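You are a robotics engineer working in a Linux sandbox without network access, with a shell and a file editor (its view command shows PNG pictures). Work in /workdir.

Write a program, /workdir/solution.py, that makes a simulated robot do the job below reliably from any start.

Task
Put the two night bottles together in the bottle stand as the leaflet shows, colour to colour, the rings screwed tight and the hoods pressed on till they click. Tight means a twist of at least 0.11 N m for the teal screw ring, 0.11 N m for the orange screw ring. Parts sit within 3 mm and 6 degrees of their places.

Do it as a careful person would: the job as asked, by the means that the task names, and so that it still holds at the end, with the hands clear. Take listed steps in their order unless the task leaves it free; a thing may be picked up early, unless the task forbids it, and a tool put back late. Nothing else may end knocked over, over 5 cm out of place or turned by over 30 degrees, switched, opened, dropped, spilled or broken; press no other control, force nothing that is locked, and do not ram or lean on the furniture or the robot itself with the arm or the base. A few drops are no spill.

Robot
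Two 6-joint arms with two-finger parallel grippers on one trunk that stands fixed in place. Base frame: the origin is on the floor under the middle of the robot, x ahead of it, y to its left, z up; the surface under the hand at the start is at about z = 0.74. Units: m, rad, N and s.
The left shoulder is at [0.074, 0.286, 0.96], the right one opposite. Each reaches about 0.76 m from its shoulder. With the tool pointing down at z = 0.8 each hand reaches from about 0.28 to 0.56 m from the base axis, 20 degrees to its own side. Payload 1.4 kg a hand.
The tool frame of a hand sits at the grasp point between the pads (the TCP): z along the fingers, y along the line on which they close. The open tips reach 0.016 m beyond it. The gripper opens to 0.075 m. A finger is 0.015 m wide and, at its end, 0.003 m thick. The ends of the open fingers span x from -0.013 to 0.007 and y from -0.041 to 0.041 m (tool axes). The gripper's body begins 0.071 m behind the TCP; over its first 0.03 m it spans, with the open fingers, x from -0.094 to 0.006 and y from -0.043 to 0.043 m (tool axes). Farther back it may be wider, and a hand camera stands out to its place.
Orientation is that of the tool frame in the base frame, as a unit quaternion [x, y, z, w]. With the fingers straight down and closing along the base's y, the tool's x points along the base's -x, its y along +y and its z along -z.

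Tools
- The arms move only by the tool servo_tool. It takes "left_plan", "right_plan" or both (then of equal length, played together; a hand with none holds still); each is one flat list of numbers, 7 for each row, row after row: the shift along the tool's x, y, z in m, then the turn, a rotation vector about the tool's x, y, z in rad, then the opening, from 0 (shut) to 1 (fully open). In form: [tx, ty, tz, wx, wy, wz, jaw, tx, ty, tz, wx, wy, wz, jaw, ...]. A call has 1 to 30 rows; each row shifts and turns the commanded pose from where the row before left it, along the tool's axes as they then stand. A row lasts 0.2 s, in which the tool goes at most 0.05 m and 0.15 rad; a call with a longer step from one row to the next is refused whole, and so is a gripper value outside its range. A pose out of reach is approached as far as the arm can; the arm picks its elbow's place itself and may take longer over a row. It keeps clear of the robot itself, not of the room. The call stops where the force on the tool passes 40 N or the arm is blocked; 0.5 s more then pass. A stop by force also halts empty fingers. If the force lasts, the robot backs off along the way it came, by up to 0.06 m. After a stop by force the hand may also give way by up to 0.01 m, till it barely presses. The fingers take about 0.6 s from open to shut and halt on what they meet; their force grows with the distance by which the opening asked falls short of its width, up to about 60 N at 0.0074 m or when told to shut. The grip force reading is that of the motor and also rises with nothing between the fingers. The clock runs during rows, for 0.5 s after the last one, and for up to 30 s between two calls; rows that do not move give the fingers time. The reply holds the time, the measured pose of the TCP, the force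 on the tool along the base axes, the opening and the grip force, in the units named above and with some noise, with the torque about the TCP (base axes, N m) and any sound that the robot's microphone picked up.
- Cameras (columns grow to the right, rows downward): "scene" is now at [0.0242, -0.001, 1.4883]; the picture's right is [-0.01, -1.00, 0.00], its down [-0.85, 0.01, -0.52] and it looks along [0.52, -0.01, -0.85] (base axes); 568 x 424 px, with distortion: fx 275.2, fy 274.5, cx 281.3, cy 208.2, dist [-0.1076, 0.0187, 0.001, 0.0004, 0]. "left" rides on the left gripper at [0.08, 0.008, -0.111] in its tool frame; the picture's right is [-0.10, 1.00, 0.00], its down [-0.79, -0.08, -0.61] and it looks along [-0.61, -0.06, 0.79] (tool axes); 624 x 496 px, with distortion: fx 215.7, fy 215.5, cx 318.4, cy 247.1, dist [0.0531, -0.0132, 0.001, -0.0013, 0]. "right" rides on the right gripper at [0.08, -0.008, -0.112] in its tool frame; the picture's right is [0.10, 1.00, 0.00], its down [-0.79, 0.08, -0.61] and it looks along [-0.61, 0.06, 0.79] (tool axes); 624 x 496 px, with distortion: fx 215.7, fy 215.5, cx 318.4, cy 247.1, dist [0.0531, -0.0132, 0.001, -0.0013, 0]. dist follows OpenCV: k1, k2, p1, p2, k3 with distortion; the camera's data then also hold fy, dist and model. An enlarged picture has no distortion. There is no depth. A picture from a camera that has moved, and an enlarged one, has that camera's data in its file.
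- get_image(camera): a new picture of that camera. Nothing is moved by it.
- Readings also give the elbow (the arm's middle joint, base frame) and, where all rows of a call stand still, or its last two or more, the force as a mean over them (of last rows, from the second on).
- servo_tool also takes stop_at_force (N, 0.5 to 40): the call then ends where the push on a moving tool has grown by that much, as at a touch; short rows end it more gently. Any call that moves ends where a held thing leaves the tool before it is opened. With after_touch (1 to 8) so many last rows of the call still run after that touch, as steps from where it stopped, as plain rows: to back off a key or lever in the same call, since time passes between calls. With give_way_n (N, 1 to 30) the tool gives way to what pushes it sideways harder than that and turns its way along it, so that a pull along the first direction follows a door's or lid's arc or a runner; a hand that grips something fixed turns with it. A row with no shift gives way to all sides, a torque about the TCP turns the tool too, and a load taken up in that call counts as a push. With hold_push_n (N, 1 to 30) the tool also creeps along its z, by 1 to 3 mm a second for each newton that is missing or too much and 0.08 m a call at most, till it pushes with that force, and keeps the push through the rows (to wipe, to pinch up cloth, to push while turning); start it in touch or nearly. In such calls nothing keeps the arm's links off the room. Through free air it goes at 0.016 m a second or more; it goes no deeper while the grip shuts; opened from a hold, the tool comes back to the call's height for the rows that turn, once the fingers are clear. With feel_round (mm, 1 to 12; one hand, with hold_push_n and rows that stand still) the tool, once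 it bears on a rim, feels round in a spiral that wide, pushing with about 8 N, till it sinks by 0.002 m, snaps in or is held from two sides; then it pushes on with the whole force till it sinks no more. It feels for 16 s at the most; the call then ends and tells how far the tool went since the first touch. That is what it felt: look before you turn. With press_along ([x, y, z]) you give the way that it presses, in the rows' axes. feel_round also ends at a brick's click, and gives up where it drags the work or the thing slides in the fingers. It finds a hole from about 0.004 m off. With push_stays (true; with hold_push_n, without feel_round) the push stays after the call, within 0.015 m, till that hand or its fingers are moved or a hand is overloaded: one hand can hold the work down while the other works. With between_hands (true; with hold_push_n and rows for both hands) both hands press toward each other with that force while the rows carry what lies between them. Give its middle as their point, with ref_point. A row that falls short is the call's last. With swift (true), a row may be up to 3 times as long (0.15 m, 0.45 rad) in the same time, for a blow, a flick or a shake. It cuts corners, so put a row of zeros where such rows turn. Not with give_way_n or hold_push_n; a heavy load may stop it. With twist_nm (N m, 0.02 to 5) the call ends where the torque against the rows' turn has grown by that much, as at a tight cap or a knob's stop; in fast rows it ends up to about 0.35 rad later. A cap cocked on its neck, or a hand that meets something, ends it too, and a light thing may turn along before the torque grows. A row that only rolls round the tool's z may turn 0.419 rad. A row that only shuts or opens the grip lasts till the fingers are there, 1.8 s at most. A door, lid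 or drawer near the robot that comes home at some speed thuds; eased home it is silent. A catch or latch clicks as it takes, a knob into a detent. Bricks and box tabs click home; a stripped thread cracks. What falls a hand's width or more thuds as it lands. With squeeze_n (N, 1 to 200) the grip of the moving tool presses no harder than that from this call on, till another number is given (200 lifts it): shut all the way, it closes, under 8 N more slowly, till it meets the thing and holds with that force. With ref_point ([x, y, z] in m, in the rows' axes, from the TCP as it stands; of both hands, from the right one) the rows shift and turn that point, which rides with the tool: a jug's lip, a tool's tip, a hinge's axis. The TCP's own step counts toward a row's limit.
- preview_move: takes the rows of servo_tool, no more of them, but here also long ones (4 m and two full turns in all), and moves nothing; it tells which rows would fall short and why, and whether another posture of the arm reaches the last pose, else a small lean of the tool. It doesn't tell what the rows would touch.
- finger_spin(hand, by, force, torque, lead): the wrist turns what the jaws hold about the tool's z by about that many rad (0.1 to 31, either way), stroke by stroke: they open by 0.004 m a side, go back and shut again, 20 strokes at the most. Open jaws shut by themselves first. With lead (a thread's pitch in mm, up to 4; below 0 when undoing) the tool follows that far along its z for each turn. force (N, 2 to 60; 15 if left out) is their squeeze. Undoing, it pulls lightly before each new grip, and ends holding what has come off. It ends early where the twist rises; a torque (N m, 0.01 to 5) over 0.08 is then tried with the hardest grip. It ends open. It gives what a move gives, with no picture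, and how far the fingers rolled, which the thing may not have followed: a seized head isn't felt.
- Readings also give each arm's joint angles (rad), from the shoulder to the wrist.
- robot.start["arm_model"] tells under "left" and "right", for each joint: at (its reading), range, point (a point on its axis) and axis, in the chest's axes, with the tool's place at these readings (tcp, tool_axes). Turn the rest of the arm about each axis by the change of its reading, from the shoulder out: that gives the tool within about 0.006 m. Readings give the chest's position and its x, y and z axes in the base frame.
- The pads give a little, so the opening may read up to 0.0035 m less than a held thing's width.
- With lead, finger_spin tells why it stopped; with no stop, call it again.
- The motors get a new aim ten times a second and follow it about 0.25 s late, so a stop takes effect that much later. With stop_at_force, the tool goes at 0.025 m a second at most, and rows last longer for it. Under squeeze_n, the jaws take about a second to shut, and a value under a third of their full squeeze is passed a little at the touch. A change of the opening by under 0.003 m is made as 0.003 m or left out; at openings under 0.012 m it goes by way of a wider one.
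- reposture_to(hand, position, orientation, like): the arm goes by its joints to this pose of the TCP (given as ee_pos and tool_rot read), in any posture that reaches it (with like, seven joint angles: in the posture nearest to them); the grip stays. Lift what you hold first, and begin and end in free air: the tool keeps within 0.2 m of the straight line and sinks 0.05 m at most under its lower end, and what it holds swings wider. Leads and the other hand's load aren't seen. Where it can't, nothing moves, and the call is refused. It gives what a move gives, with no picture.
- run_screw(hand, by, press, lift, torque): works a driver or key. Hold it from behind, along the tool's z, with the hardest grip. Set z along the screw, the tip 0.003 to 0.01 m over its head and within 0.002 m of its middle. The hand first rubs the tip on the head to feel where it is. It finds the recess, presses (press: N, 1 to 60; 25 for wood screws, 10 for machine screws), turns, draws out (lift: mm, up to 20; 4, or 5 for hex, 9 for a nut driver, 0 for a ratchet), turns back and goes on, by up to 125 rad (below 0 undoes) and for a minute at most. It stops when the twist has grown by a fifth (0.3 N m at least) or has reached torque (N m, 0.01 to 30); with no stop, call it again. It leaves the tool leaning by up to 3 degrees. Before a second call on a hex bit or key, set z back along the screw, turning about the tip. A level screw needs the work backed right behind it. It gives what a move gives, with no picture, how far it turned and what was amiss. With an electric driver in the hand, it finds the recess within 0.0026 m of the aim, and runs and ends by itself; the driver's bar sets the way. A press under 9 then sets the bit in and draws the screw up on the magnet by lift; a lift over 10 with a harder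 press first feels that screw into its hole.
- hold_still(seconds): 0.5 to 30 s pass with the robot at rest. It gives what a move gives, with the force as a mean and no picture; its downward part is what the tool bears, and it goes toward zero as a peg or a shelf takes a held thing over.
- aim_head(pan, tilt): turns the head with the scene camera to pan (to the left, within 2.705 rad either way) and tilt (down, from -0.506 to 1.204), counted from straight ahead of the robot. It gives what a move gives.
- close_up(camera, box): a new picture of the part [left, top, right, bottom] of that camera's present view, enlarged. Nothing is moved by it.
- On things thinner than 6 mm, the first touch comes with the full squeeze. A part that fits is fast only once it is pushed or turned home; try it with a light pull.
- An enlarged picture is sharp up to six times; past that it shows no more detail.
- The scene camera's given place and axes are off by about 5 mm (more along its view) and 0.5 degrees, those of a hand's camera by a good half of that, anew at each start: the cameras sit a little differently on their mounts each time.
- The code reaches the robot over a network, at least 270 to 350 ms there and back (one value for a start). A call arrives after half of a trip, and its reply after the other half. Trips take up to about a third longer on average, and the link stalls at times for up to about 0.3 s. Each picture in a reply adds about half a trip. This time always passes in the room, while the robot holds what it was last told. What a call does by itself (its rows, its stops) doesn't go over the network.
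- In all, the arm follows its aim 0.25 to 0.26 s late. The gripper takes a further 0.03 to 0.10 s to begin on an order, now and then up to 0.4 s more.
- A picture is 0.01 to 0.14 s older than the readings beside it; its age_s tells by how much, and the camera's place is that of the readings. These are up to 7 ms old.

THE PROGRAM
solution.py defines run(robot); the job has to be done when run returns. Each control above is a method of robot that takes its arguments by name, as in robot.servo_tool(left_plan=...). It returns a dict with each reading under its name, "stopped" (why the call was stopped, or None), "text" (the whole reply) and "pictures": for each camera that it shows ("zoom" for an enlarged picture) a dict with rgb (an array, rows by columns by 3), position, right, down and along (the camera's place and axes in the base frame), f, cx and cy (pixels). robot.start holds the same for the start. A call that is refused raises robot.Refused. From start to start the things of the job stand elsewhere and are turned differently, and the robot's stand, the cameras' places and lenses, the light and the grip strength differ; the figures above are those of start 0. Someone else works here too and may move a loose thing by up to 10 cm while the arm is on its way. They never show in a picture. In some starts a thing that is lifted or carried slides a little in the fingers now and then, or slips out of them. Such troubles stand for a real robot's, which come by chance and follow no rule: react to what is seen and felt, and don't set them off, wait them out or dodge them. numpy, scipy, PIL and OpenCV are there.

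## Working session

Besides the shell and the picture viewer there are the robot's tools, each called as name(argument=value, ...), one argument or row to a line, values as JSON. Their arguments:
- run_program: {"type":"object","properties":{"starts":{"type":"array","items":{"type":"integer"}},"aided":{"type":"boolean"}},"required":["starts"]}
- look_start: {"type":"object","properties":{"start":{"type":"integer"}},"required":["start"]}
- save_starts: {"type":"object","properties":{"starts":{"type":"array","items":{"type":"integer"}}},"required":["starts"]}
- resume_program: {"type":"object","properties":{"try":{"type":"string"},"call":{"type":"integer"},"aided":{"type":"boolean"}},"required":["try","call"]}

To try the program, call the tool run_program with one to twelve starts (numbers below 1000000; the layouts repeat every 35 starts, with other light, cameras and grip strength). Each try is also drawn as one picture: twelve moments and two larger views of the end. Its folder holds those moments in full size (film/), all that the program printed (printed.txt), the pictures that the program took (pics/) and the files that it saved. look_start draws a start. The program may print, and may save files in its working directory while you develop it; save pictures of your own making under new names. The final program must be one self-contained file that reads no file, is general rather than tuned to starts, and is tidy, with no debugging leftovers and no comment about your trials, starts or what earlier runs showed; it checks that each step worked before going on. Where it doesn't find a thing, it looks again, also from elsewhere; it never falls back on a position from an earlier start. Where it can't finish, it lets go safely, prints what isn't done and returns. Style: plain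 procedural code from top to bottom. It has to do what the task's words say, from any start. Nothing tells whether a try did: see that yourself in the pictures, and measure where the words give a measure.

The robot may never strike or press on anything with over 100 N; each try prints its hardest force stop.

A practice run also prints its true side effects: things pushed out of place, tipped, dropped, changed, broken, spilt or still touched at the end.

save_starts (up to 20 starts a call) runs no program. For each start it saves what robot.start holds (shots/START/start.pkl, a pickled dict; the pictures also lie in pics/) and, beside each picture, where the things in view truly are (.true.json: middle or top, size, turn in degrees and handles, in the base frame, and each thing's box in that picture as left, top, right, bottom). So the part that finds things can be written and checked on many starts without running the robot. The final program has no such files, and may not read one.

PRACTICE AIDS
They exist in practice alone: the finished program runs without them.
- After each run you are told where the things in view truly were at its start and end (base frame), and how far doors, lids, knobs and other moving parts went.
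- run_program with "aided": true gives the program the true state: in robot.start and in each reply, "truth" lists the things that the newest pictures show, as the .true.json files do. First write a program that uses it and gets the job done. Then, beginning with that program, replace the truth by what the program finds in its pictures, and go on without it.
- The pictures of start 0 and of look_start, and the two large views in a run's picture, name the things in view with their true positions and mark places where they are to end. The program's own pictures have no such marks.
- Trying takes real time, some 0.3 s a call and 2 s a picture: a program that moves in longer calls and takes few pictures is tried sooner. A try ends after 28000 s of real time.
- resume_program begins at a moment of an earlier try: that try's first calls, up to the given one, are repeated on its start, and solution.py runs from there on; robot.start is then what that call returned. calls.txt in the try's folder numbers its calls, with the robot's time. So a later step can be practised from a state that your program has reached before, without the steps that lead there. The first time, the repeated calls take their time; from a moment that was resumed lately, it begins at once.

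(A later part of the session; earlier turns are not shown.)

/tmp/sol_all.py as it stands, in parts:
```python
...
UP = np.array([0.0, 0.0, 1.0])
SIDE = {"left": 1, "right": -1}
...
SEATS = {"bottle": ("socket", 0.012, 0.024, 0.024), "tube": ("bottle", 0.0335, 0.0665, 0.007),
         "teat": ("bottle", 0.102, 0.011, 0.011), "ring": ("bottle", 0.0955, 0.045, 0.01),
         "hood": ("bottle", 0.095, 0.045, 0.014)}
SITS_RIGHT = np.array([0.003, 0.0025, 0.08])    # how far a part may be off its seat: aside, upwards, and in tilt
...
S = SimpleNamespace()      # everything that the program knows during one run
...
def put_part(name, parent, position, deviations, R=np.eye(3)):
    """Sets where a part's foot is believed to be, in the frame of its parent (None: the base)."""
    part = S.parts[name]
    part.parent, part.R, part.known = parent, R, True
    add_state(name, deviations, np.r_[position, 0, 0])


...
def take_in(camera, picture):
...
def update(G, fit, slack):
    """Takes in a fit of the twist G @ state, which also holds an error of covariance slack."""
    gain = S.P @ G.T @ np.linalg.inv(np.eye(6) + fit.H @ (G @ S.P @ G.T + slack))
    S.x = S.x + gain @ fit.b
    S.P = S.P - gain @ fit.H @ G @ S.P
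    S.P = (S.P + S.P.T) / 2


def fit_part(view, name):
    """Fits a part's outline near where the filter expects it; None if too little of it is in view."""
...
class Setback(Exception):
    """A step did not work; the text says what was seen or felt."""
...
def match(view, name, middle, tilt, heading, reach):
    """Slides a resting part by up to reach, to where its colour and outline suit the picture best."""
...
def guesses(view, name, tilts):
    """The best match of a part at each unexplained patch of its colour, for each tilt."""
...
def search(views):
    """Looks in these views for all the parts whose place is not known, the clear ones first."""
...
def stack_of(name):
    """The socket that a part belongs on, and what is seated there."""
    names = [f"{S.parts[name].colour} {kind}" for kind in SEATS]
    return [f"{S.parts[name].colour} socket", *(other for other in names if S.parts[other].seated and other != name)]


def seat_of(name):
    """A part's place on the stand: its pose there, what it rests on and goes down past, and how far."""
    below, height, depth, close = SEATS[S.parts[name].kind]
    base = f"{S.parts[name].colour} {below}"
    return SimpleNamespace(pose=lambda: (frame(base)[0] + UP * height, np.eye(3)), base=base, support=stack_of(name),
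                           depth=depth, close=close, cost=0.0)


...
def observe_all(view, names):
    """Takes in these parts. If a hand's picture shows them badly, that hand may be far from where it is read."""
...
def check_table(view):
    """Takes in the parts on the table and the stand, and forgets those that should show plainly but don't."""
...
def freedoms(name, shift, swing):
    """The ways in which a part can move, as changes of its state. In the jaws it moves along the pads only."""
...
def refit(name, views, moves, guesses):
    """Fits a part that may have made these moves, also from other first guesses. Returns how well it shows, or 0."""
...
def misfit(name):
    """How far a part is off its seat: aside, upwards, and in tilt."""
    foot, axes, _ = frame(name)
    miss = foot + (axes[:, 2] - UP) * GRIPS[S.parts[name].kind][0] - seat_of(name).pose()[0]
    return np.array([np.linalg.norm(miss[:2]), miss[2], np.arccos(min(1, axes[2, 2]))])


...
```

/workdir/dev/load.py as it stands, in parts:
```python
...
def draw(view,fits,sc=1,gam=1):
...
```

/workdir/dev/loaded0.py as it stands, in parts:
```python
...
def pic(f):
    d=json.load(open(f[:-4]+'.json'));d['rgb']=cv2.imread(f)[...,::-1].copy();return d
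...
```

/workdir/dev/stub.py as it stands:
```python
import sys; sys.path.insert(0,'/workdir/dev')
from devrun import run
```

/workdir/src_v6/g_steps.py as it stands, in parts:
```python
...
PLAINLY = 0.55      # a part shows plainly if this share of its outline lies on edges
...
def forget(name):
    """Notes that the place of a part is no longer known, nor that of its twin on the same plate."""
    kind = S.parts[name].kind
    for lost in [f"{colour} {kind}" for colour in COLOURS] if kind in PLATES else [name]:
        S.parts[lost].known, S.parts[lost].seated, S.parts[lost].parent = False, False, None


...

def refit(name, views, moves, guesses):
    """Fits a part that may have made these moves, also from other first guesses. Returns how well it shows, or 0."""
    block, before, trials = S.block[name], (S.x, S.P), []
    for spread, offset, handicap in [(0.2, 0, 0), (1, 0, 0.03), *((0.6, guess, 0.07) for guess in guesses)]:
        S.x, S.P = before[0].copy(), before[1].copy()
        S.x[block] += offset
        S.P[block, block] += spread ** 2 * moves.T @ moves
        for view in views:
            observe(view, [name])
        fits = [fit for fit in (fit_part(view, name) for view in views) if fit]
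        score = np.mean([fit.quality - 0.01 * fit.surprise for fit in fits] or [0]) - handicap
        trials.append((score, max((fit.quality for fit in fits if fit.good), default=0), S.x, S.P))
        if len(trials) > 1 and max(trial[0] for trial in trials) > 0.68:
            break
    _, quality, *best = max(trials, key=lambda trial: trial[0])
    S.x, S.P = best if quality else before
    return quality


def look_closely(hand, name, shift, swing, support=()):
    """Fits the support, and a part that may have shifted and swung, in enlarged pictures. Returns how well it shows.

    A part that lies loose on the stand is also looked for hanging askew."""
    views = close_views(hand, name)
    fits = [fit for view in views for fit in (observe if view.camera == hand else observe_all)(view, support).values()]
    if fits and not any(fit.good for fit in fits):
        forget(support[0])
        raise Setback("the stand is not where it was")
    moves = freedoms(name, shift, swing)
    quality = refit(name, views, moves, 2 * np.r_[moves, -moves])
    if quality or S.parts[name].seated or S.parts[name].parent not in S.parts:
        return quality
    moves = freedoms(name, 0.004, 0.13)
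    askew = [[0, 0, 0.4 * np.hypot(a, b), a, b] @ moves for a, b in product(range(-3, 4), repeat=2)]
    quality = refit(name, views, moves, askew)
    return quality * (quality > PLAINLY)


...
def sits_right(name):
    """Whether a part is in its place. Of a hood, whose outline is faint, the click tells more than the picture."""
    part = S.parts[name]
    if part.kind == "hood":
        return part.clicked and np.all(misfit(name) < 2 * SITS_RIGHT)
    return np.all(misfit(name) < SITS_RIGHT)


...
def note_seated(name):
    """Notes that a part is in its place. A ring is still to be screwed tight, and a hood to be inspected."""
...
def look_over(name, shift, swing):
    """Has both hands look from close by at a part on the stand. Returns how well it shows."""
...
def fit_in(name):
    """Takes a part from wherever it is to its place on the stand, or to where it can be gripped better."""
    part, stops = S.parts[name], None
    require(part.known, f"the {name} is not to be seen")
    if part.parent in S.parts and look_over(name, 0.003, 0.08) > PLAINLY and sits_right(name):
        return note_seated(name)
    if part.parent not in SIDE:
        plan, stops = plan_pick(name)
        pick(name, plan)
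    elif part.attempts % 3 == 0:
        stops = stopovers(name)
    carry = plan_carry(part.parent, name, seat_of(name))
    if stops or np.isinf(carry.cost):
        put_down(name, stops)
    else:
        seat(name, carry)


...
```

```bash
cd /workdir; cat dev/askew1.py; for s in 105 108 136; do echo == $s; grep -n -A28 "DROP .* \(hood\|ring\)" runs/042_start$s/log.txt | grep -v "travel\|jaws \|unload\|check " | cut -c1-260 | head -40; done
```

```text
from loaded0 import *
def picture(run,n):
    d='/workdir/runs/'+run
    calls=re.findall(r'^#(\d+) (get_image|close_up) (.*)$',open(d+'/texts.txt').read(),re.M)
    pics=[f for f in sorted(glob.glob(d+'/pics/*.png'),key=lambda f:int(f.split('/')[-1].split('_')[0])) if '/000_' not in f]
    return pic({int(c[0])-368:f for c,f in zip(calls,pics)}[n-368])
run='040_start129'
for shift,swing in ((0.003,0.08),(0.003,0.14),(0.004,0.18),(0.005,0.22),(0.004,0.3)):
    S.__dict__.update(pickle.load(open(f'/workdir/runs/{run}/state_391.pkl','rb')))
    n='teal ring';put_part(n,'teal bottle',UP*SEATS['ring'][1],[0.0005]*3+[0.005]*2)
    S.reply['left_opening']=0.0725
    v=take_in('left',picture(run,389));f=observe(v,stack_of(n));t=time.process_time()
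    m=freedoms(n,0.004,0.13);r=refit(n,[v],m,[[0, 0, 0.4 * np.hypot(a, b), a, b] @ m for a, b in product(range(-3, 4), repeat=2)]);fit=fit_part(v,n)
    print(shift,swing,r,'%.2f'%fit.quality,S.x[S.block[n]],misfit(n),time.process_time()-t)
before=(S.x.copy(),S.P.copy());b=S.block[n];res=[]
for tilt in (0.2,0.38):
  for a in np.radians(np.arange(0,360,30)):
    S.x,S.P=before[0].copy(),before[1].copy()
    w=tilt*np.array([np.cos(a),np.sin(a)]);moves=freedoms(n,1,1)
    S.x[b]+=moves[3]*w[0]+moves[4]*w[1];S.x[b][2]+=tilt*0.012
    m=freedoms(n,0.002,0.08);S.P[b,b]+=m.T@m
    f=observe(v,[n])[n];g=fit_part(v,n);res.append((g.quality,S.x.copy(),S.P.copy()))
    print(tilt,round(np.degrees(a)),'%.2f/%d %.2f'%(f.quality,f.surprise,g.quality),S.x[b],misfit(n))
_,S.x,S.P=max(res,key=lambda r:r[0]);cv2.imwrite('/workdir/v/a.png',draw(v,{n:fit_part(v,n)}))
== 105
344:#436 DROP orange ring gap 28.7 off [-0.0, -0.0, 0.0]
347-#438 PRINT practice drop of the orange ring
350-#441 CHECKPOINT next teal ring t 938.4 cpu 84
356-#447  search scene missing []
357-#447 seat orange ring cost 0.3
362-#451  watch True
363-#453  look 0.7918287995577546 orange ring osoc:0.91/1 obot:0.67/3 otub:0.91/4 otea:0.32/4 orin:0.79/7 | otub:0.47/8 otea:0.45/6 orin:0.41/14! x [3.5, -0.3, 23.6] [-0.3, 18.3] true [358, -31, 913] t20 est-true [-4.9, 10.6, -1.4]
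364-#456   appr 49.0 True miss [-1.4, 0.3, -0.5] rot 0.5 F [3.3, 3.0, 0.2] T [0.0, 0.06, 0.05] o 0.0518/15.7
365-#459   appr 23.0 True miss [0.1, 0.9, 0.9] rot 0.4 F [0.1, -0.1, 2.1] T [-0.05, 0.05, 0.02] o 0.0518/14.5
366-#461  look 0.7532836414929812 orange ring osoc:0.91/1 obot:0.63/4 otub:0.96/4 otea:0.66/19 orin:0.75/4 | obot:0.59/0 otub:0.75/1 otea:0.60/11 orin:0.40/11! x [3.0, -0.3, 22.9] [-0.6, 18.9] true [364, -33, 881] t4 est-true [-5.2, 10.5, -1.2]
367-#464   appr 12.0 True miss [-0.7, -0.7, -0.1] rot 0.3 F [-0.2, 0.1, 2.1] T [-0.07, 0.02, 0.02] o 0.0518/15.4
368-#469   appr 0 False miss [-4.0, -4.2, -1.3] rot 1.1 F [-1.7, -1.8, 7.6] T [-0.13, 0.03, 0.0] o 0.0518/15.9
369-#471  look 0.7931126966075372 orange ring osoc:0.94/5 obot:0.38/10 orin:0.79/3 | obot:0.57/3 otea:0.42/7 orin:0.28/2! x [2.5, -0.4, 25.3] [-0.8, 23.9] true [367, -25, 860] t5 est-true [-3.8, 8.9, -1.5]
370-#472   rise F [0.4, 0.1, -3.2] T [0.0, -0.05, 0.0] o 0.0518/15.5
371-#473   appr 23.0 True miss [2.0, 0.0, 0.9] rot 1.7 F [3.2, 2.3, -0.6] T [-0.05, 0.01, 0.01] o 0.0518/15.6
372-#475  look 0.7690663610993483 orange ring osoc:0.94/3 obot:0.55/5 otub:0.88/2 otea:0.77/6 orin:0.77/4 | obot:0.71/1 otub:0.82/7 otea:0.69/2 orin:0.38/12! x [3.5, -0.4, 24.4] [-0.9, 23.9] true [359, -31, 879] t3 est-true [-3.1, 9.6, -1.7]
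--
573:#767 DROP orange hood gap 50.9 off [-2.4, -2.3, 0.0]
576-#769 PRINT practice drop of the orange hood
580-#773 CHECKPOINT next teal hood t 1671.6 cpu 122
586-#779  search scene missing []
591-#783  watch True
592-#785  look 0.351413874143053 orange hood osoc:0.90/8 obot:0.64/6 orin:0.86/1 ohoo:0.35/0 | osoc:0.90/10 obot:0.53/1 ohoo:0.22/6! x [2.5, 1.0, 91.4] [-1.0, -3.4] true [382, -31, 876] t30 est-true [-21.9, 11.8, -5.0]
593-#785 pick orange hood right hood lean 10 az 40 cost 0.6 open 75.0
597-#789   appr 0 True miss [-0.1, 0.2, 0.0] rot 0.2 F [4.5, 3.8, 0.9] T [0.0, 0.09, 0.04] o 0.0745/0.0
598-#790  look 0.0 orange hood ohoo:0.37/0 x [2.6, 3.7, 93.4] [16.2, -19.3] true [382, -31, 876] t30 est-true [-29.0, 6.6, -5.6]
599-#790 PRINT the orange hood is not where it should be
600-#792 CHECKPOINT next teal hood t 1720.2 cpu 133
== 108
406:#522 DROP orange ring gap 42.2 off [0.0, 0.0, 0.0]
409-#524 PRINT practice drop of the orange ring
413-#528 CHECKPOINT next orange ring t 1133.5 cpu 87
419-#534  search scene missing []
424-#538  watch True
425-#540  look 0.78635494787403 orange ring osoc:0.93/3 obot:0.50/10 otea:0.48/3 orin:0.79/1 | osoc:0.91/5 obot:0.61/6 otea:0.46/14 orin:0.67/0 x [0.8, 0.2, 95.4] [-0.5, 0.2] true [430, -41, 857] t0 est-true [1.0, -1.6, -0.8]
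426-#540 CHECKPOINT next orange ring t 1161.5 cpu 90
427-#540 strokes orange ring right [ 10. 120. 180.]
433-#545  watch True
434-#549   appr 12.0 True miss [0.6, -0.3, -0.2] rot 0.3 F [-0.5, 0.1, 2.0] T [-0.01, 0.01, -0.04] o 0.0745/0.1
--
497:#631 DROP teal hood gap 40.7 off [-0.0, -0.0, 0.0]
500-#633 PRINT practice drop of the teal hood
504-#637 CHECKPOINT next teal hood t 1395.5 cpu 99
510-#643  search scene missing []
515-#647  watch True
516-#649  look 0 teal hood tsoc:0.89/6 tbot:0.57/2 trin:0.55/1 thoo:0.25/1! | tsoc:0.86/7 tbot:0.68/9 thoo:0.32/4! x [-0.2, 0.4, 94.3] [-0.1, -0.1] true [340, -74, 876] t29 est-true [-13.6, -11.0, -2.0]
517-#649 PRINT the teal hood is not where it should be
518-#651 CHECKPOINT next teal hood t 1438.2 cpu 114
524-#657   found teal hood [401.8, -89.3, 767.0] tilt 0 true [340, -74, 876] t29 est-true [61.8, -15.3, -109.0]
525-#657  search scene missing []
== 136
366:#471 DROP teal ring gap 24.6 off [0.0, -0.0, 0.0]
368-#473   TEXT stopped in row 3 (left hand): the held thing left the tool; the commanded pose is now the measured one
370-#473 PRINT practice drop of the teal ring
374-#477 CHECKPOINT next teal ring t 1027.0 cpu 81
380-#484  search scene missing []
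385-#488  watch True
386-#490  look 0 teal ring tsoc:0.90/8 tbot:0.61/1 ttea:0.29/0! trin:0.19/9! | tsoc:0.88/5 tbot:0.83/7 ttea:0.10/1! trin:0.10/1! x [0.2, 0.1, 96.5] [-0.1, 0.1] true [464, 168, 876] t46 est-true [-13.7, -2.9, -18.1]
387-#490 PRINT the teal ring is not where it should be
388-#492 CHECKPOINT next teal ring t 1070.3 cpu 96
394-#498   found teal ring [531.1, 206.6, 748.5] tilt 180 true [464, 168, 876] t46 est-true [67.1, 38.6, -127.5]
```

```bash
cd /workdir; ls -d runs/0[12]*_start* runs/03[0-6]_* | wc -l; grep -l "left the tool\|slipped out" runs/*/printed.txt runs/*/log.txt 2>/dev/null | grep -v "^runs/04\|^runs/03[7-9]" | cut -d/ -f2 | sort -u | tr '\n' ' '; echo; for f in $(grep -l "left the tool" runs/0[12]*/log.txt runs/03[0-6]*/log.txt); do echo == $f; grep -B5 -m1 "left the tool" $f | cut -c1-150; done
```

```text
114
022_start6 024_start1 024_start4 027_start17 027_start3 027_start5 034_start126 036_start129 036_start147 
== runs/022_start6/log.txt
#212  look teal teat ttea:0.63/0 x  [0.0, -0.0] true [596, -344, 759] t0 est-true [2.2, 3.7, 0.1]
#214   appr 22.0 True miss [-0.1, 0.9, 1.9] rot 0.2 F [-6.6, 0.6, 1.4] T [0.05, 0.06, -0.03] o 0.0533/0.1
#215  look teal teat ttea:0.58/0 x  [0.0, -0.0] true [596, -344, 759] t0 est-true [2.3, 3.6, 0.1]
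#218   appr 8.0 True miss [-0.5, 0.2, -0.7] rot 0.2 F [0.1, -0.0, 2.4] T [0.04, 0.01, 0.0] o 0.0533/0.1
#222   appr 0 True miss [0.2, -0.6, 1.9] rot 0.3 F [-1.4, -0.3, 1.4] T [0.02, 0.09, 0.0] o 0.0533/0.0
#223   TEXT stopped in row 4 (right hand): the held thing left the tool; the commanded pose is now the measured one
== runs/024_start1/log.txt
#399   unloaded [317.9, 92.0, 865.9] F [-1.0, 0.6, 0.4] T [0.03, 0.02, 0.04] o 0.049/34.0
#400   jaws 75.0 F [-2.9, 2.6, -0.4] T [0.02, -0.03, 0.03] o 0.075/0.1
#401   rise F [1.8, -2.3, -1.0] T [-0.06, -0.04, -0.01] o 0.075/0.1
#405  look teal ring tsoc:0.80/1 tbot:0.73/0 ttea:0.70/0 trin:0.68/6 | tsoc:0.87/3 tbot:0.69/4 ttea:0.57/0 trin:0.80/3 x [-0.3, -0.2, 91.5] [-0.0, 0.0
#407   appr 0 True miss [0.3, -0.4, -0.8] rot 0.3 F [2.2, -1.0, -0.6] T [-0.02, 0.04, -0.01] o 0.075/0.0
#408   TEXT stopped in row 1 (left hand): the held thing left the tool; the commanded pose is now the measured one
== runs/024_start4/log.txt
#265  look orange teat otea:0.74/0 x  [0.0, -0.0] true [652, 13, 759] t0 est-true [-0.2, 11.0, -0.2]
#269   appr 8.0 True miss [-0.1, -0.4, 2.4] rot 0.1 F [2.2, -1.6, -0.2] T [0.01, 0.02, 0.0] o 0.0536/0.1
#272   appr 0 True miss [1.4, -0.5, 1.5] rot 0.6 F [2.3, -1.3, 0.8] T [-0.01, 0.07, 0.0] o 0.0536/0.0
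#273   rise F [0.1, -0.4, -3.0] T [-0.08, -0.04, 0.0] o 0.0536/0.1
#276   appr 0 True miss [-0.0, -1.2, 1.7] rot 0.2 F [3.1, -2.3, 0.1] T [0.03, 0.06, 0.03] o 0.0536/0.1
#277   TEXT stopped in row 1 (left hand): the held thing left the tool; the commanded pose is now the measured one
== runs/027_start17/log.txt
#449   appr 22.0 True miss [0.3, 0.1, 0.4] rot 0.2 F [-2.0, -0.4, 2.0] T [-0.06, 0.06, -0.02] o 0.0746/0.1
#450  look True orange ring orin:0.77/0 x  [-0.1, 0.4] true [534, -170, 748] t0 est-true [-1.8, 3.9, 0.7]
#453   appr 8.0 True miss [-0.4, -0.7, 0.1] rot 0.3 F [-0.2, 0.4, 1.9] T [-0.02, 0.06, -0.07] o 0.0746/0.2
#455   appr 0 True miss [0.8, 0.3, 1.0] rot 0.5 F [-4.0, -1.2, 1.8] T [0.01, 0.06, -0.06] o 0.0746/0.0
#456   jaws 0 F [0.5, 0.4, 0.8] T [0.0, 0.06, -0.01] o 0.0541/10.5
#457   TEXT stopped in row 3 (right hand): the held thing left the tool; the commanded pose is now the measured one
== runs/027_start3/log.txt
#460   appr 8.0 True miss [-0.4, -0.5, 0.8] rot 0.4 F [-3.8, -1.2, 1.1] T [-0.02, 0.02, -0.04] o 0.0749/0.0
#463   appr 0 True miss [-1.6, -0.6, -0.1] rot 0.2 F [-4.2, -1.0, 1.5] T [-0.01, -0.01, 0.03] o 0.0749/0.0
#464   rise F [0.1, 0.0, -3.1] T [0.0, -0.01, 0.05] o 0.0749/0.1
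#468   appr 0 True miss [-0.1, -0.4, 0.6] rot 0.2 F [-1.0, -0.5, 2.0] T [0.01, 0.01, 0.06] o 0.0749/0.0
#469   jaws 0 F [-1.6, -0.7, 1.5] T [-0.04, 0.05, 0.07] o 0.0542/12.1
#470   TEXT stopped in row 4 (right hand): the held thing left the tool; the commanded pose is now the measured one
== runs/027_start5/log.txt
#311   appr 8.0 True miss [0.0, 0.2, 0.4] rot 0.2 F [-0.3, -0.4, 2.2] T [-0.03, 0.07, 0.02] o 0.0718/0.1
#313   appr 0 True miss [0.8, 0.8, 0.0] rot 0.2 F [-2.4, 0.3, 2.0] T [-0.06, 0.04, 0.02] o 0.0718/0.0
#314   jaws 0 F [-1.3, 0.3, 1.8] T [-0.09, 0.03, -0.03] o 0.0488/16.1
#315   rise F [0.7, 0.2, -2.1] T [-0.04, -0.02, 0.01] o 0.0488/16.0
#315 seat teal ring cost 0.3
#316   TEXT heard: thud stopped in row 6 (left hand): the held thing left the tool; the commanded pose is now the measured one
== runs/034_start126/log.txt
#144  look True teal tube ttub:0.67/0 x  [0.2, 0.2] true [389, 350, 779] t0 est-true [-2.5, 4.1, 0.2]
#147   appr 0 True miss [-0.2, 0.1, 0.8] rot 0.1 F [-0.2, 0.5, 2.0] T [0.06, 0.08, -0.04] o 0.0563/0.1
#148   jaws 0 F [-1.4, 0.0, 1.2] T [0.05, 0.0, -0.05] o 0.021/12.9
#149   rise F [0.6, 0.1, -2.4] T [0.08, -0.05, 0.0] o 0.021/13.4
#149 seat teal tube cost 0.2
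#150   TEXT heard: thud stopped in row 16 (left hand): the held thing left the tool; the commanded pose is now the measured one
== runs/036_start129/log.txt
#358  travel right [327.1, -216.5, 940.0] miss [-0.6, 3.0, 0.3] F [2.7, -0.9, 1.2] T [-0.03, 0.09, -0.07] o 0.0747/0.0
#359  check right obot:0.66/0 osoc:0.74/0 tbot:0.92/0 tsoc:0.79/0 otea:0.78/4 ttea:0.74/0 ttub:0.88/1 missing []
#359  watch True
#361  look True teal ring tsoc:0.91/6 tbot:0.67/4 ttub:0.99/0 ttea:0.76/2 trin:0.75/0 | tbot:0.76/0 ttub:0.91/0 ttea:0.67/0 trin:0.70/0 x [6.4, -0.1, 
#365   appr 49.0 True miss [0.1, 0.4, 0.7] rot 0.2 F [0.3, -0.2, -1.2] T [-0.03, 0.05, -0.06] o 0.0488/15.9
#368   TEXT stopped in row 7 (left hand): the held thing left the tool; the commanded pose is now the measured one
== runs/036_start147/log.txt
#169  look True orange tube otub:0.66/0 x  [0.3, 0.1] true [636, 170, 759] t67 est-true [1.7, 11.6, -0.9]
#170   appr 0 True miss [2.6, -0.9, -0.5] rot 1.0 F [3.0, -1.4, -0.6] T [-0.01, 0.03, 0.03] o 0.0216/0.0
#171   rise F [-0.3, -0.2, -2.7] T [-0.01, -0.06, 0.0] o 0.0216/0.0
#174   appr 0 True miss [0.8, -0.1, 0.2] rot 0.3 F [9.2, -3.5, -1.6] T [0.02, 0.06, 0.07] o 0.0216/0.1
#175   jaws 0 F [3.1, -1.4, 2.5] T [0.0, 0.09, 0.0] o 0.0082/27.5
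#176   TEXT stopped in row 9 (left hand): the held thing left the tool; the commanded pose is now the measured one
```

```bash
cd /workdir; cat dev/loaded0.py dev/load.py; ls runs/042_start105/pics | tail -5; ls runs/042_start105/ | grep -v jpg
```

```text
"""collect scene zooms that show a loaded stand, with the state that precedes them"""
from load import *
import re
def pic(f):
    d=json.load(open(f[:-4]+'.json'));d['rgb']=cv2.imread(f)[...,::-1].copy();return d
def cases(prefixes):
    out=[]
    for pre in prefixes:
        for d in sorted(glob.glob(f'/workdir/runs/{pre}_*')):
            if not os.path.exists(d+'/log.txt'): continue
            calls=re.findall(r'^#(\d+) (get_image|close_up) (.*)$',open(d+'/texts.txt').read(),re.M)
            pics=[f for f in sorted(glob.glob(d+'/pics/*.png'),key=lambda f:int(f.split('/')[-1].split('_')[0])) if '/000_' not in f]
            if len(calls)!=len(pics): print('mismatch',d,len(calls),len(pics));continue
            P={int(c[0]):(c[1],c[2],f) for c,f in zip(calls,pics)}
            states=sorted(int(f.split('_')[-1][:-4]) for f in glob.glob(d+'/state_*.pkl'))
            for a,b in zip(states,states[1:]+[9999]):
                z=[n for n in P if a<n<=min(b,a+9) and P[n][0]=='close_up' and "'scene'" in P[n][1]][:3]
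                if z and a>20: out.append((d,a,[P[n][2] for n in z]))
    return out
if __name__=='__main__':
    C=cases(['032','034']);pickle.dump(C,open('/workdir/dev/loaded_cases.pkl','wb'));print(len(C))
    for d,a,f in C: print(d.split('/')[-1],a,len(f),end='; ')
import glob,pickle,json,sys,time,os
exec(compile(''.join(open(f).read() for f in sorted(glob.glob('/workdir/src/*.py'))),'/tmp/sol_all.py','exec'))
open('/tmp/sol_all.py','w').write(''.join(open(f).read() for f in sorted(glob.glob('/workdir/src/*.py'))))
np.set_printoptions(precision=4,suppress=True,linewidth=170)
cv2.setNumThreads(1)
def truth_parts(T,sx=.056,sy=.006):
    out={};cnt={}
    for t in T:
        k=t['name'].split()[-1];c=np.array([*t['centre'][:2],.74])
        if k=='stand':
            a=np.radians(t['yaw']);u=np.array([np.cos(a),np.sin(a),0]);w=np.array([-u[1],u[0],0])
            out['orange socket']=c+u*sx+w*sy;out['teal socket']=c-u*sx+w*sy
        elif k in PROFILES and not t['tilt']:
            col=t['name'].split()[0]
            if col not in COLOURS: col=COLOURS[cnt.get(k,0)];cnt[k]=cnt.get(k,0)+1
            out[f'{col} {k}']=c
    return out
def draw(view,fits,sc=1,gam=1):
    im=cv2.resize((255*(view.rgb[...,::-1]/255)**gam).astype(np.uint8),None,fx=sc,fy=sc,interpolation=cv2.INTER_CUBIC)
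    for n,f in fits.items():
        col=(0,255,0) if getattr(f,'good',True) else (0,0,255)
        for u in (f.uv+.5)*sc-.5:
            if np.all(abs(u)<5000): cv2.circle(im,(int(u[0]*16),int(u[1]*16)),9,col,-1,cv2.LINE_AA,4)
        u=f.uv.max(0)*sc;cv2.putText(im,'%.2f %d'%(f.quality,getattr(f,'surprise',0)),(int(np.clip(u[0]-30,0,im.shape[1]-70)),int(np.clip(u[1]+10,12,im.shape[0]-3))),0,.42,(0,255,255),1)
    return im
953_zoom.png
954_zoom.json
954_zoom.png
955_zoom.json
955_zoom.png
calls.txt
film
film.png
log.txt
pics
printed.txt
solution.py
state_150.pkl
state_206.pkl
state_253.pkl
state_283.pkl
state_295.pkl
state_340.pkl
state_375.pkl
state_388.pkl
state_400.pkl
state_441.pkl
state_45.pkl
state_490.pkl
state_5.pkl
state_548.pkl
state_604.pkl
state_662.pkl
state_735.pkl
state_74.pkl
state_773.pkl
state_792.pkl
state_801.pkl
state_810.pkl
state_825.pkl
state_841.pkl
state_857.pkl
state_872.pkl
state_887.pkl
state_95.pkl
texts.txt
```

```bash
cd /workdir; cat > dev/askew2.py <<'E'
from loaded0 import *
def pictures(run):
    d='/workdir/runs/'+run
    calls=re.findall(r'^#(\d+) (get_image|close_up) (.*)$',open(d+'/texts.txt').read(),re.M)
    pics=[f for f in sorted(glob.glob(d+'/pics/*.png'),key=lambda f:int(f.split('/')[-1].split('_')[0])) if '/000_' not in f]
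    assert len(calls)==len(pics)
    return {int(c[0]):(re.search(r"'camera': '(\w+)'",c[2])[1],c[1],f) for c,f in zip(calls,pics)}
def setup(run,state,n,name):
    P=pictures(run)
    S.__dict__.update(pickle.load(open(f'/workdir/runs/{run}/state_{state}.pkl','rb')))
    for h in SIDE: S.reply[h+'_opening']=0.0745
    S.parts[name].known=False
    views=[]
    for k in range(state+1,n+1):
        if k in P and P[k][0] in SIDE:
            v=take_in(P[k][0],pic(P[k][2]))
            if P[k][1]=='get_image': check_table(v)
            elif k>=n-1: views.append(v)
    put_part(name,seat_of(name).base,UP*SEATS[S.parts[name].kind][1],[0.0005]*3+[0.005]*2)
    for v in views: observe_all(v,stack_of(name))
    return views
CASES=[('042_start105',773,785,'orange hood'),('042_start108',637,649,'teal hood'),('042_start136',477,490,'teal ring'),('042_start110',449,461,'orange teat'),('042_start110',521,533,'orange teat')]
if __name__=='__main__':
  ims=[]
  for run,state,n,name in CASES[:4]:
    views=setup(run,state,n,name)
    ims+=[draw(v,{name:fit_part(v,name)}) for v in views]
  cv2.imwrite('/workdir/v/a.png',cv2.resize(np.vstack([np.hstack(ims[:4]),np.hstack(ims[4:])]),None,fx=.75,fy=.75,interpolation=cv2.INTER_AREA))
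E
cd dev; python askew2.py
```

```text
(no output)
```

View /workdir/v/a.png

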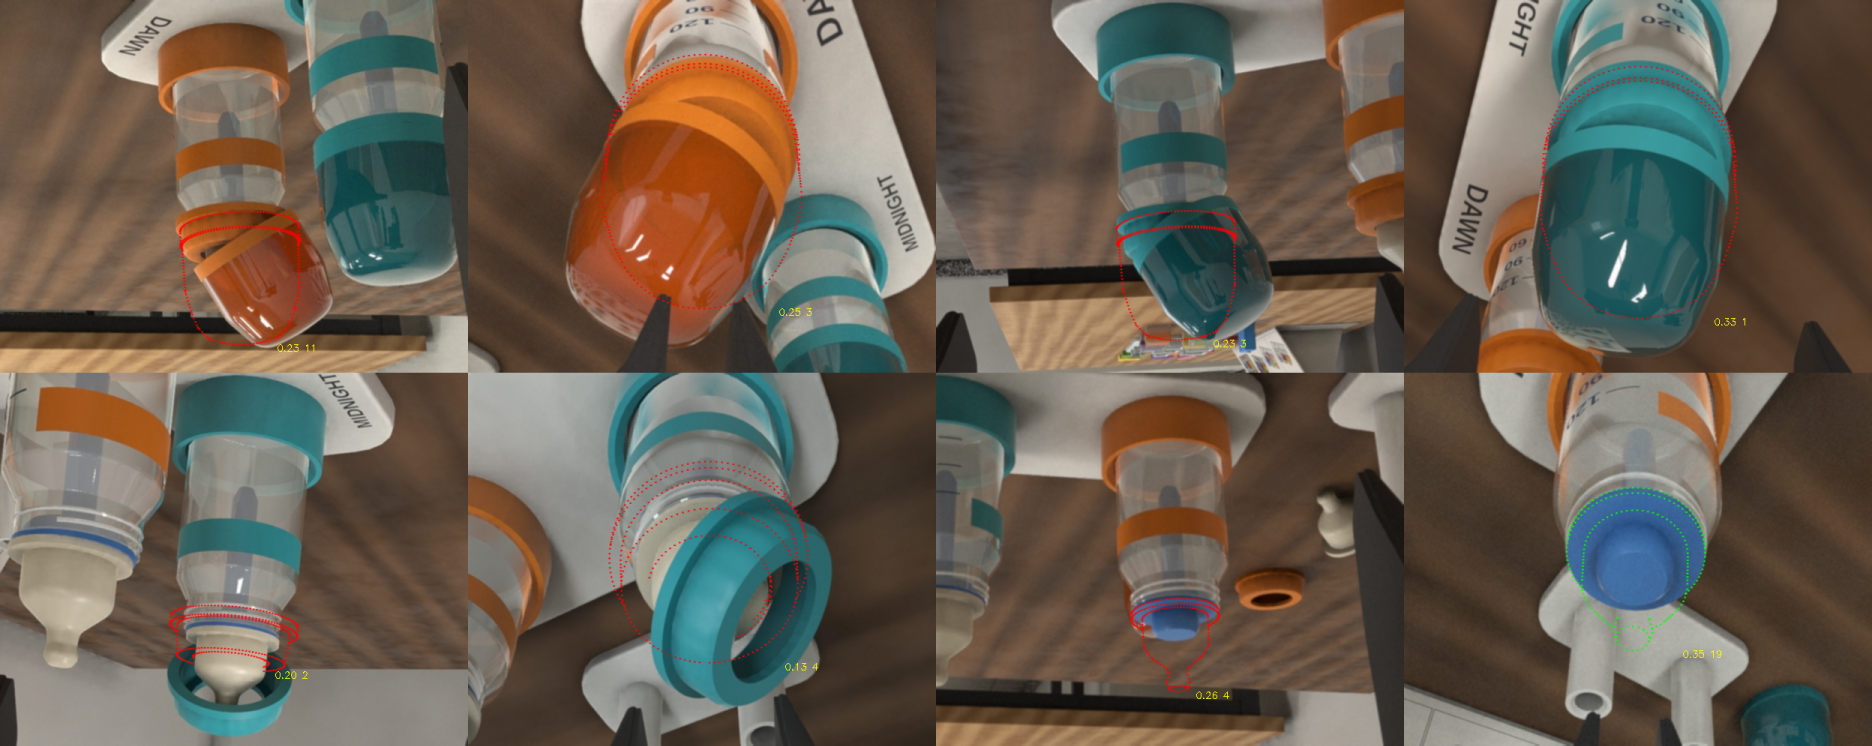

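```bash
cd /workdir/dev; cat > askew3.py <<'E'
from askew2 import *
import sys
from multiprocessing import Pool
def one(a):
    (run,state,n,name),(shift,step,N,rise)=a
    views=setup(run,state,n,name);t=time.process_time()
    moves=freedoms(name,shift,step)
    g=[[0,0,rise*step/shift*np.hypot(a,b),a,b]@moves for a,b in sorted(product(range(-N,N+1),repeat=2),key=lambda v:np.hypot(*v)) if np.hypot(a,b)<N+.5]
    q=refit(name,views,moves,g);F=[fit_part(v,name) for v in views]
    return f'{run} {name} {shift,step,N,rise} q {q:.2f} '+' '.join('%.2f'%f.quality if f else '-' for f in F)+f' {misfit(name)} t {time.process_time()-t:.0f}',[draw(v,{name:f} if f else {}) for v,f in zip(views,F)]
if __name__=='__main__':
    opts=[(0.01,0.2,4,0.018),(0.007,0.2,4,0.018),(0.008,0.16,5,0.018)]
    with Pool(os.cpu_count()) as p: R=p.map(one,[(c,o) for o in opts for c in CASES])
    for r in R: print(r[0])
    ims=[i for r in R[:4] for i in r[1]]
    cv2.imwrite('/workdir/v/a.png',cv2.resize(np.vstack([np.hstack(ims[:4]),np.hstack(ims[4:])]),None,fx=.75,fy=.75,interpolation=cv2.INTER_AREA))
E
nproc; time python askew3.py
```

```text
2
042_start105 orange hood (0.01, 0.2, 4, 0.018) q 0.72 0.72 0.45 [0.0103 0.0015 0.5597] t 21
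042_start108 teal hood (0.01, 0.2, 4, 0.018) q 0.64 0.63 0.64 [0.0114 0.0017 0.5067] t 19
042_start136 teal ring (0.01, 0.2, 4, 0.018) q 0.76 0.66 0.76 [0.0113 0.0191 0.7991] t 23
042_start110 orange teat (0.01, 0.2, 4, 0.018) q 0.44 0.35 0.44 [ 0.0012 -0.0066  0.1816] t 18
042_start110 orange teat (0.01, 0.2, 4, 0.018) q 0.59 0.59 0.50 [ 0.0003 -0.0093  0.004 ] t 17
042_start105 orange hood (0.007, 0.2, 4, 0.018) q 0.51 0.51 0.45 [0.0104 0.0008 0.5909] t 15
042_start108 teal hood (0.007, 0.2, 4, 0.018) q 0.64 0.63 0.64 [0.0114 0.0016 0.5067] t 14
042_start136 teal ring (0.007, 0.2, 4, 0.018) q 0.76 0.66 0.76 [0.0113 0.019  0.7988] t 16
042_start110 orange teat (0.007, 0.2, 4, 0.018) q 0.49 0.30 0.49 [ 0.0013 -0.0065  0.1755] t 14
042_start110 orange teat (0.007, 0.2, 4, 0.018) q 0.58 0.58 0.50 [ 0.0002 -0.0092  0.0074] t 13
042_start105 orange hood (0.008, 0.16, 5, 0.018) q 0.58 0.58 0.56 [0.0112 0.0031 0.5215] t 22
042_start108 teal hood (0.008, 0.16, 5, 0.018) q 0.64 0.63 0.64 [0.0114 0.0015 0.5074] t 21
042_start136 teal ring (0.008, 0.16, 5, 0.018) q 0.76 0.66 0.76 [0.0114 0.0189 0.8012] t 22
042_start110 orange teat (0.008, 0.16, 5, 0.018) q 0.45 0.45 0.45 [ 0.0025 -0.0085  0.1045] t 20
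042_start110 orange teat (0.008, 0.16, 5, 0.018) q 0.58 0.58 0.50 [ 0.0003 -0.0092  0.0048] t 21
real	2m44.731s
user	5m19.048s
sys	0m5.863s
```

```bash
cd /workdir; cat > dev/qdist.py <<'E'
import re,glob,collections,numpy as np
D=collections.defaultdict(list)
for f in sorted(glob.glob('runs/03[2-6]_*/log.txt')+glob.glob('runs/042_*/log.txt')):
    L=open(f).read().split('\n')
    for i,l in enumerate(L):
        m=re.match(r'#(\d+)  look ([\d.]+|True|False) (\w+) (\w+) (.*) x \[([-\d., ]+)\] \[([-\d., ]+)\]',l)
        if m and i+1<len(L) and ('CHECKPOINT' in L[i+1]):
            q=[float(x) for x in re.findall(m[3][0]+m[4][:3]+r':([\d.]+)/',m[5])]
            if q: D[m[4]].append((max(q),np.mean(q),len(q),f[5:-8]+'#'+m[1]))
for k,v in D.items():
    a=np.array([x[:3] for x in v]);print(k,len(a),'max',np.round(np.percentile(a[:,0],[0,1,5,25,50]),2),'mean',np.round(np.percentile(a[:,1],[0,1,5,25,50]),2))
    print('  low',[(x[0],x[2],x[3]) for x in sorted(v)[:4]])
E
python dev/qdist.py
```

```text
bottle 88 max [0.55 0.58 0.6  0.63 0.67] mean [0.52 0.53 0.56 0.6  0.63]
  low [(0.55, 2, '036_start139#120'), (0.59, 2, '034_start114#115'), (0.59, 2, '034_start121#120'), (0.59, 2, '034_start118#59')]
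tube 88 max [0.66 0.67 0.71 0.77 0.8 ] mean [0.62 0.62 0.65 0.68 0.72]
  low [(0.66, 2, '032_start14#155'), (0.67, 2, '042_start108#287'), (0.67, 2, '032_start8#159'), (0.69, 2, '034_start123#210')]
teat 87 max [0.54 0.57 0.66 0.72 0.75] mean [0.42 0.5  0.6  0.63 0.66]
  low [(0.54, 1, '042_start133#321'), (0.57, 2, '042_start105#388'), (0.6, 2, '042_start110#533'), (0.63, 2, '036_start135#322')]
ring 83 max [0.68 0.69 0.71 0.76 0.79] mean [0.64 0.67 0.68 0.7  0.74]
  low [(0.68, 2, '032_start8#462'), (0.69, 2, '032_start21#372'), (0.7, 2, '034_start123#351'), (0.7, 2, '034_start120#508')]
hood 70 max [0.47 0.48 0.51 0.57 0.62] mean [0.47 0.47 0.49 0.53 0.56]
  low [(0.47, 2, '034_start113#692'), (0.48, 2, '032_start8#646'), (0.5, 2, '036_start137#627'), (0.51, 2, '036_start130#750')]
```

```bash
cd /workdir; cat > /tmp/e.py <<'E'
import sys;sys.path.insert(0,'/workdir/dev')
p='/workdir/src/g_steps.py';s=open(p).read()
def sub(a,b):
    global s
    assert s.count(a)==1,(s.count(a),a);s=s.replace(a,b)
sub('''def refit(name, views, moves, guesses):
    """Fits a part that may have made these moves, also from other first guesses. Returns how well it shows, or 0."""''',
'''def refit(name, views, moves, guesses, least=0.0):
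    """Fits a part that may have made these moves, also from other first guesses.

    Returns how well it shows. If that is no more than least, it returns 0 and changes nothing."""''')
sub('''    S.x, S.P = best if quality else before
    return quality
''','''    S.x, S.P = best if quality > least else before
    return quality if quality > least else 0.0
''')
sub('''    if quality or S.parts[name].seated or S.parts[name].parent not in S.parts:
        return quality
    moves = freedoms(name, 0.004, 0.13)
    askew = [[0, 0, 0.4 * np.hypot(a, b), a, b] @ moves for a, b in product(range(-3, 4), repeat=2)]
    quality = refit(name, views, moves, askew)
    return quality * (quality > PLAINLY)
''','''    if quality > PLAINLY or not support or S.parts[name].seated or S.parts[name].parent not in S.parts:
        return quality
    moves = freedoms(name, 0.01, 0.2)
    tilts = sorted((np.hypot(a, b), a, b) for a, b in product(range(-4, 5), repeat=2))
    askew = [[0, 0, 0.36 * size, a, b] @ moves for size, a, b in tilts if size < 4.5]
    return refit(name, views, moves, askew, PLAINLY) or quality
''')
sub('''    if part.kind == "hood":
        return part.clicked and np.all(misfit(name) < 2 * SITS_RIGHT)
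    return np.all(misfit(name) < SITS_RIGHT)
''','''    if part.kind == "hood":
        return part.clicked and np.all(np.abs(misfit(name)) < 2 * SITS_RIGHT)
    return np.all(np.abs(misfit(name)) < SITS_RIGHT)
''')
sub('''    if part.parent in S.parts and look_over(name, 0.003, 0.08) > PLAINLY and sits_right(name):
        return note_seated(name)
''','''    if part.parent in S.parts:
        plain = look_over(name, 0.003, 0.08) > PLAINLY and misfit(name)[1] > -SITS_RIGHT[1]
        if plain and sits_right(name):
            return note_seated(name)
        if part.kind == "teat" and not plain:       # a tube's bare top looks somewhat like a teat's foot
            forget(name)
            raise Setback(f"the {name} is not on its tube")
''')
open(p,'w').write(s)
E
python /tmp/e.py; grep -n "look_for(\|look_closely(" src/g_steps.py; grep -n "CHECKPOINT" runs/042_start105/log.txt | sed -n '17,21p'; grep -n "CHECKPOINT" runs/042_start108/log.txt | sed -n '13,20p'; grep -n "CHECKPOINT" runs/042_start136/log.txt | sed -n '8,16p'
```

```text
154:def look_closely(hand, name, shift, swing, support=()):
173:def look_for(hand, name, shift, swing, support=()):
175:    quality = look_closely(hand, name, shift, swing, support)
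223:    look_for(hand, name, 0.003, 0.08)
225:    look_for(hand, name, 0.002, 0.03)
228:        look_for(hand, name, 0.0015, 0.02)
294:    look_closely(hand, name, 0.003, 0.08)
305:    require(look_closely(hand, name, 0.003, 0.08, place.support), f"the {name} does not show in the {hand} hand")
310:        look_closely(hand, name, 0.002, 0.05, place.support)
313:        look_closely(hand, name, 0.002, 0.07, place.support)
354:        look_for(hand, name, 0.002, 0.09, support)
366:    return look_for(plan.hand, name, shift, swing, stack_of(name))
440:        require(look_closely(hand, name, 0.0005, 0.01, support), f"the {name} does not show on its bottle")
461:#604 CHECKPOINT next teal ring t 1284.9 cpu 104
505:#662 CHECKPOINT next teal hood t 1432.3 cpu 108
550:#735 CHECKPOINT next teal hood t 1581.9 cpu 116
580:#773 CHECKPOINT next teal hood t 1671.6 cpu 122
600:#792 CHECKPOINT next teal hood t 1720.2 cpu 133
339:#431 CHECKPOINT next teal ring t 907.6 cpu 80
384:#492 CHECKPOINT next orange ring t 1053.5 cpu 84
413:#528 CHECKPOINT next orange ring t 1133.5 cpu 87
426:#540 CHECKPOINT next orange ring t 1161.5 cpu 90
474:#602 CHECKPOINT next teal hood t 1312.1 cpu 94
504:#637 CHECKPOINT next teal hood t 1395.5 cpu 99
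518:#651 CHECKPOINT next teal hood t 1438.2 cpu 114
532:#667 CHECKPOINT next teal hood t 1473.8 cpu 117
235:#290 CHECKPOINT next orange tube t 617.8 cpu 55
268:#343 CHECKPOINT next teal teat t 732.3 cpu 62
302:#395 CHECKPOINT next orange teat t 840.7 cpu 70
331:#428 CHECKPOINT next orange teat t 917.1 cpu 74
344:#440 CHECKPOINT next teal ring t 942.7 cpu 78
374:#477 CHECKPOINT next teal ring t 1027.0 cpu 81
388:#492 CHECKPOINT next teal ring t 1070.3 cpu 96
403:#509 CHECKPOINT next teal ring t 1108.5 cpu 100
431:#542 CHECKPOINT next teal ring t 1176.7 cpu 104
```

```bash
cd /workdir; cp dev/stub.py solution.py; echo '{"108":["042_start108",637],"136":["042_start136",477],"110":["042_start110",449],"105":["042_start105",773]}' > dev/resume.json; python -c "
import sys;sys.path.insert(0,'dev');import load"
```

```text
(no output)
```

resume_program(
  try="042_start108",
  call=637,
  aided=true,
)

```text
start 108: the program ran to its end; ended at 1707 s after 138 calls; force stops 0; side effects: none; picture: runs/043_start108/film.png
truly, at the start (base frame, m): bottle stand middle [0.38, -0.068, 0.758], turned 23.0 degrees; teal wide bottle middle [0.509, 0.087, 0.79], turned 64.0 degrees; vent tube middle [0.533, 0.225, 0.779], turned -131.0 degrees; wide teat middle [0.628, 0.099, 0.759], turned -141.0 degrees; orange wide bottle middle [0.631, -0.269, 0.79], turned -49.0 degrees; vent tube middle [0.381, -0.246, 0.779], turned -131.0 degrees; teal screw ring middle [0.337, 0.084, 0.748], turned 128.0 degrees; teal bottle hood middle [0.56, 0.341, 0.767], turned 74.0 degrees; orange screw ring middle [0.405, -0.205, 0.748], turned 90.0 degrees; orange bottle hood middle [0.579, -0.183, 0.767], turned -178.0 degrees; tube holder middle [0.62, -0.05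, 0.777], turned -90.0 degrees
truly, at the end (base frame, m): bottle stand middle [0.38, -0.068, 0.758], turned 23.0 degrees; teal wide bottle middle [0.325, -0.083, 0.802], turned -73.0 degrees; vent tube middle [0.428, -0.039, 0.825], turned -172.0 degrees; wide teat middle [0.428, -0.039, 0.873], turned -167.0 degrees; orange wide bottle middle [0.429, -0.039, 0.802], turned -22.0 degrees; vent tube middle [0.325, -0.083, 0.825], turned -114.0 degrees; teal screw ring middle [0.325, -0.083, 0.852], turned 9.0 degrees; teal bottle hood middle [0.325, -0.083, 0.874], turned 37.0 degrees; orange screw ring middle [0.429, -0.039, 0.852], turned -103.0 degrees; orange bottle hood middle [0.429, -0.039, 0.874], turned -166.0 degrees
#711 the orange hood is not where it should be
#775 Both bottles are put together.
```

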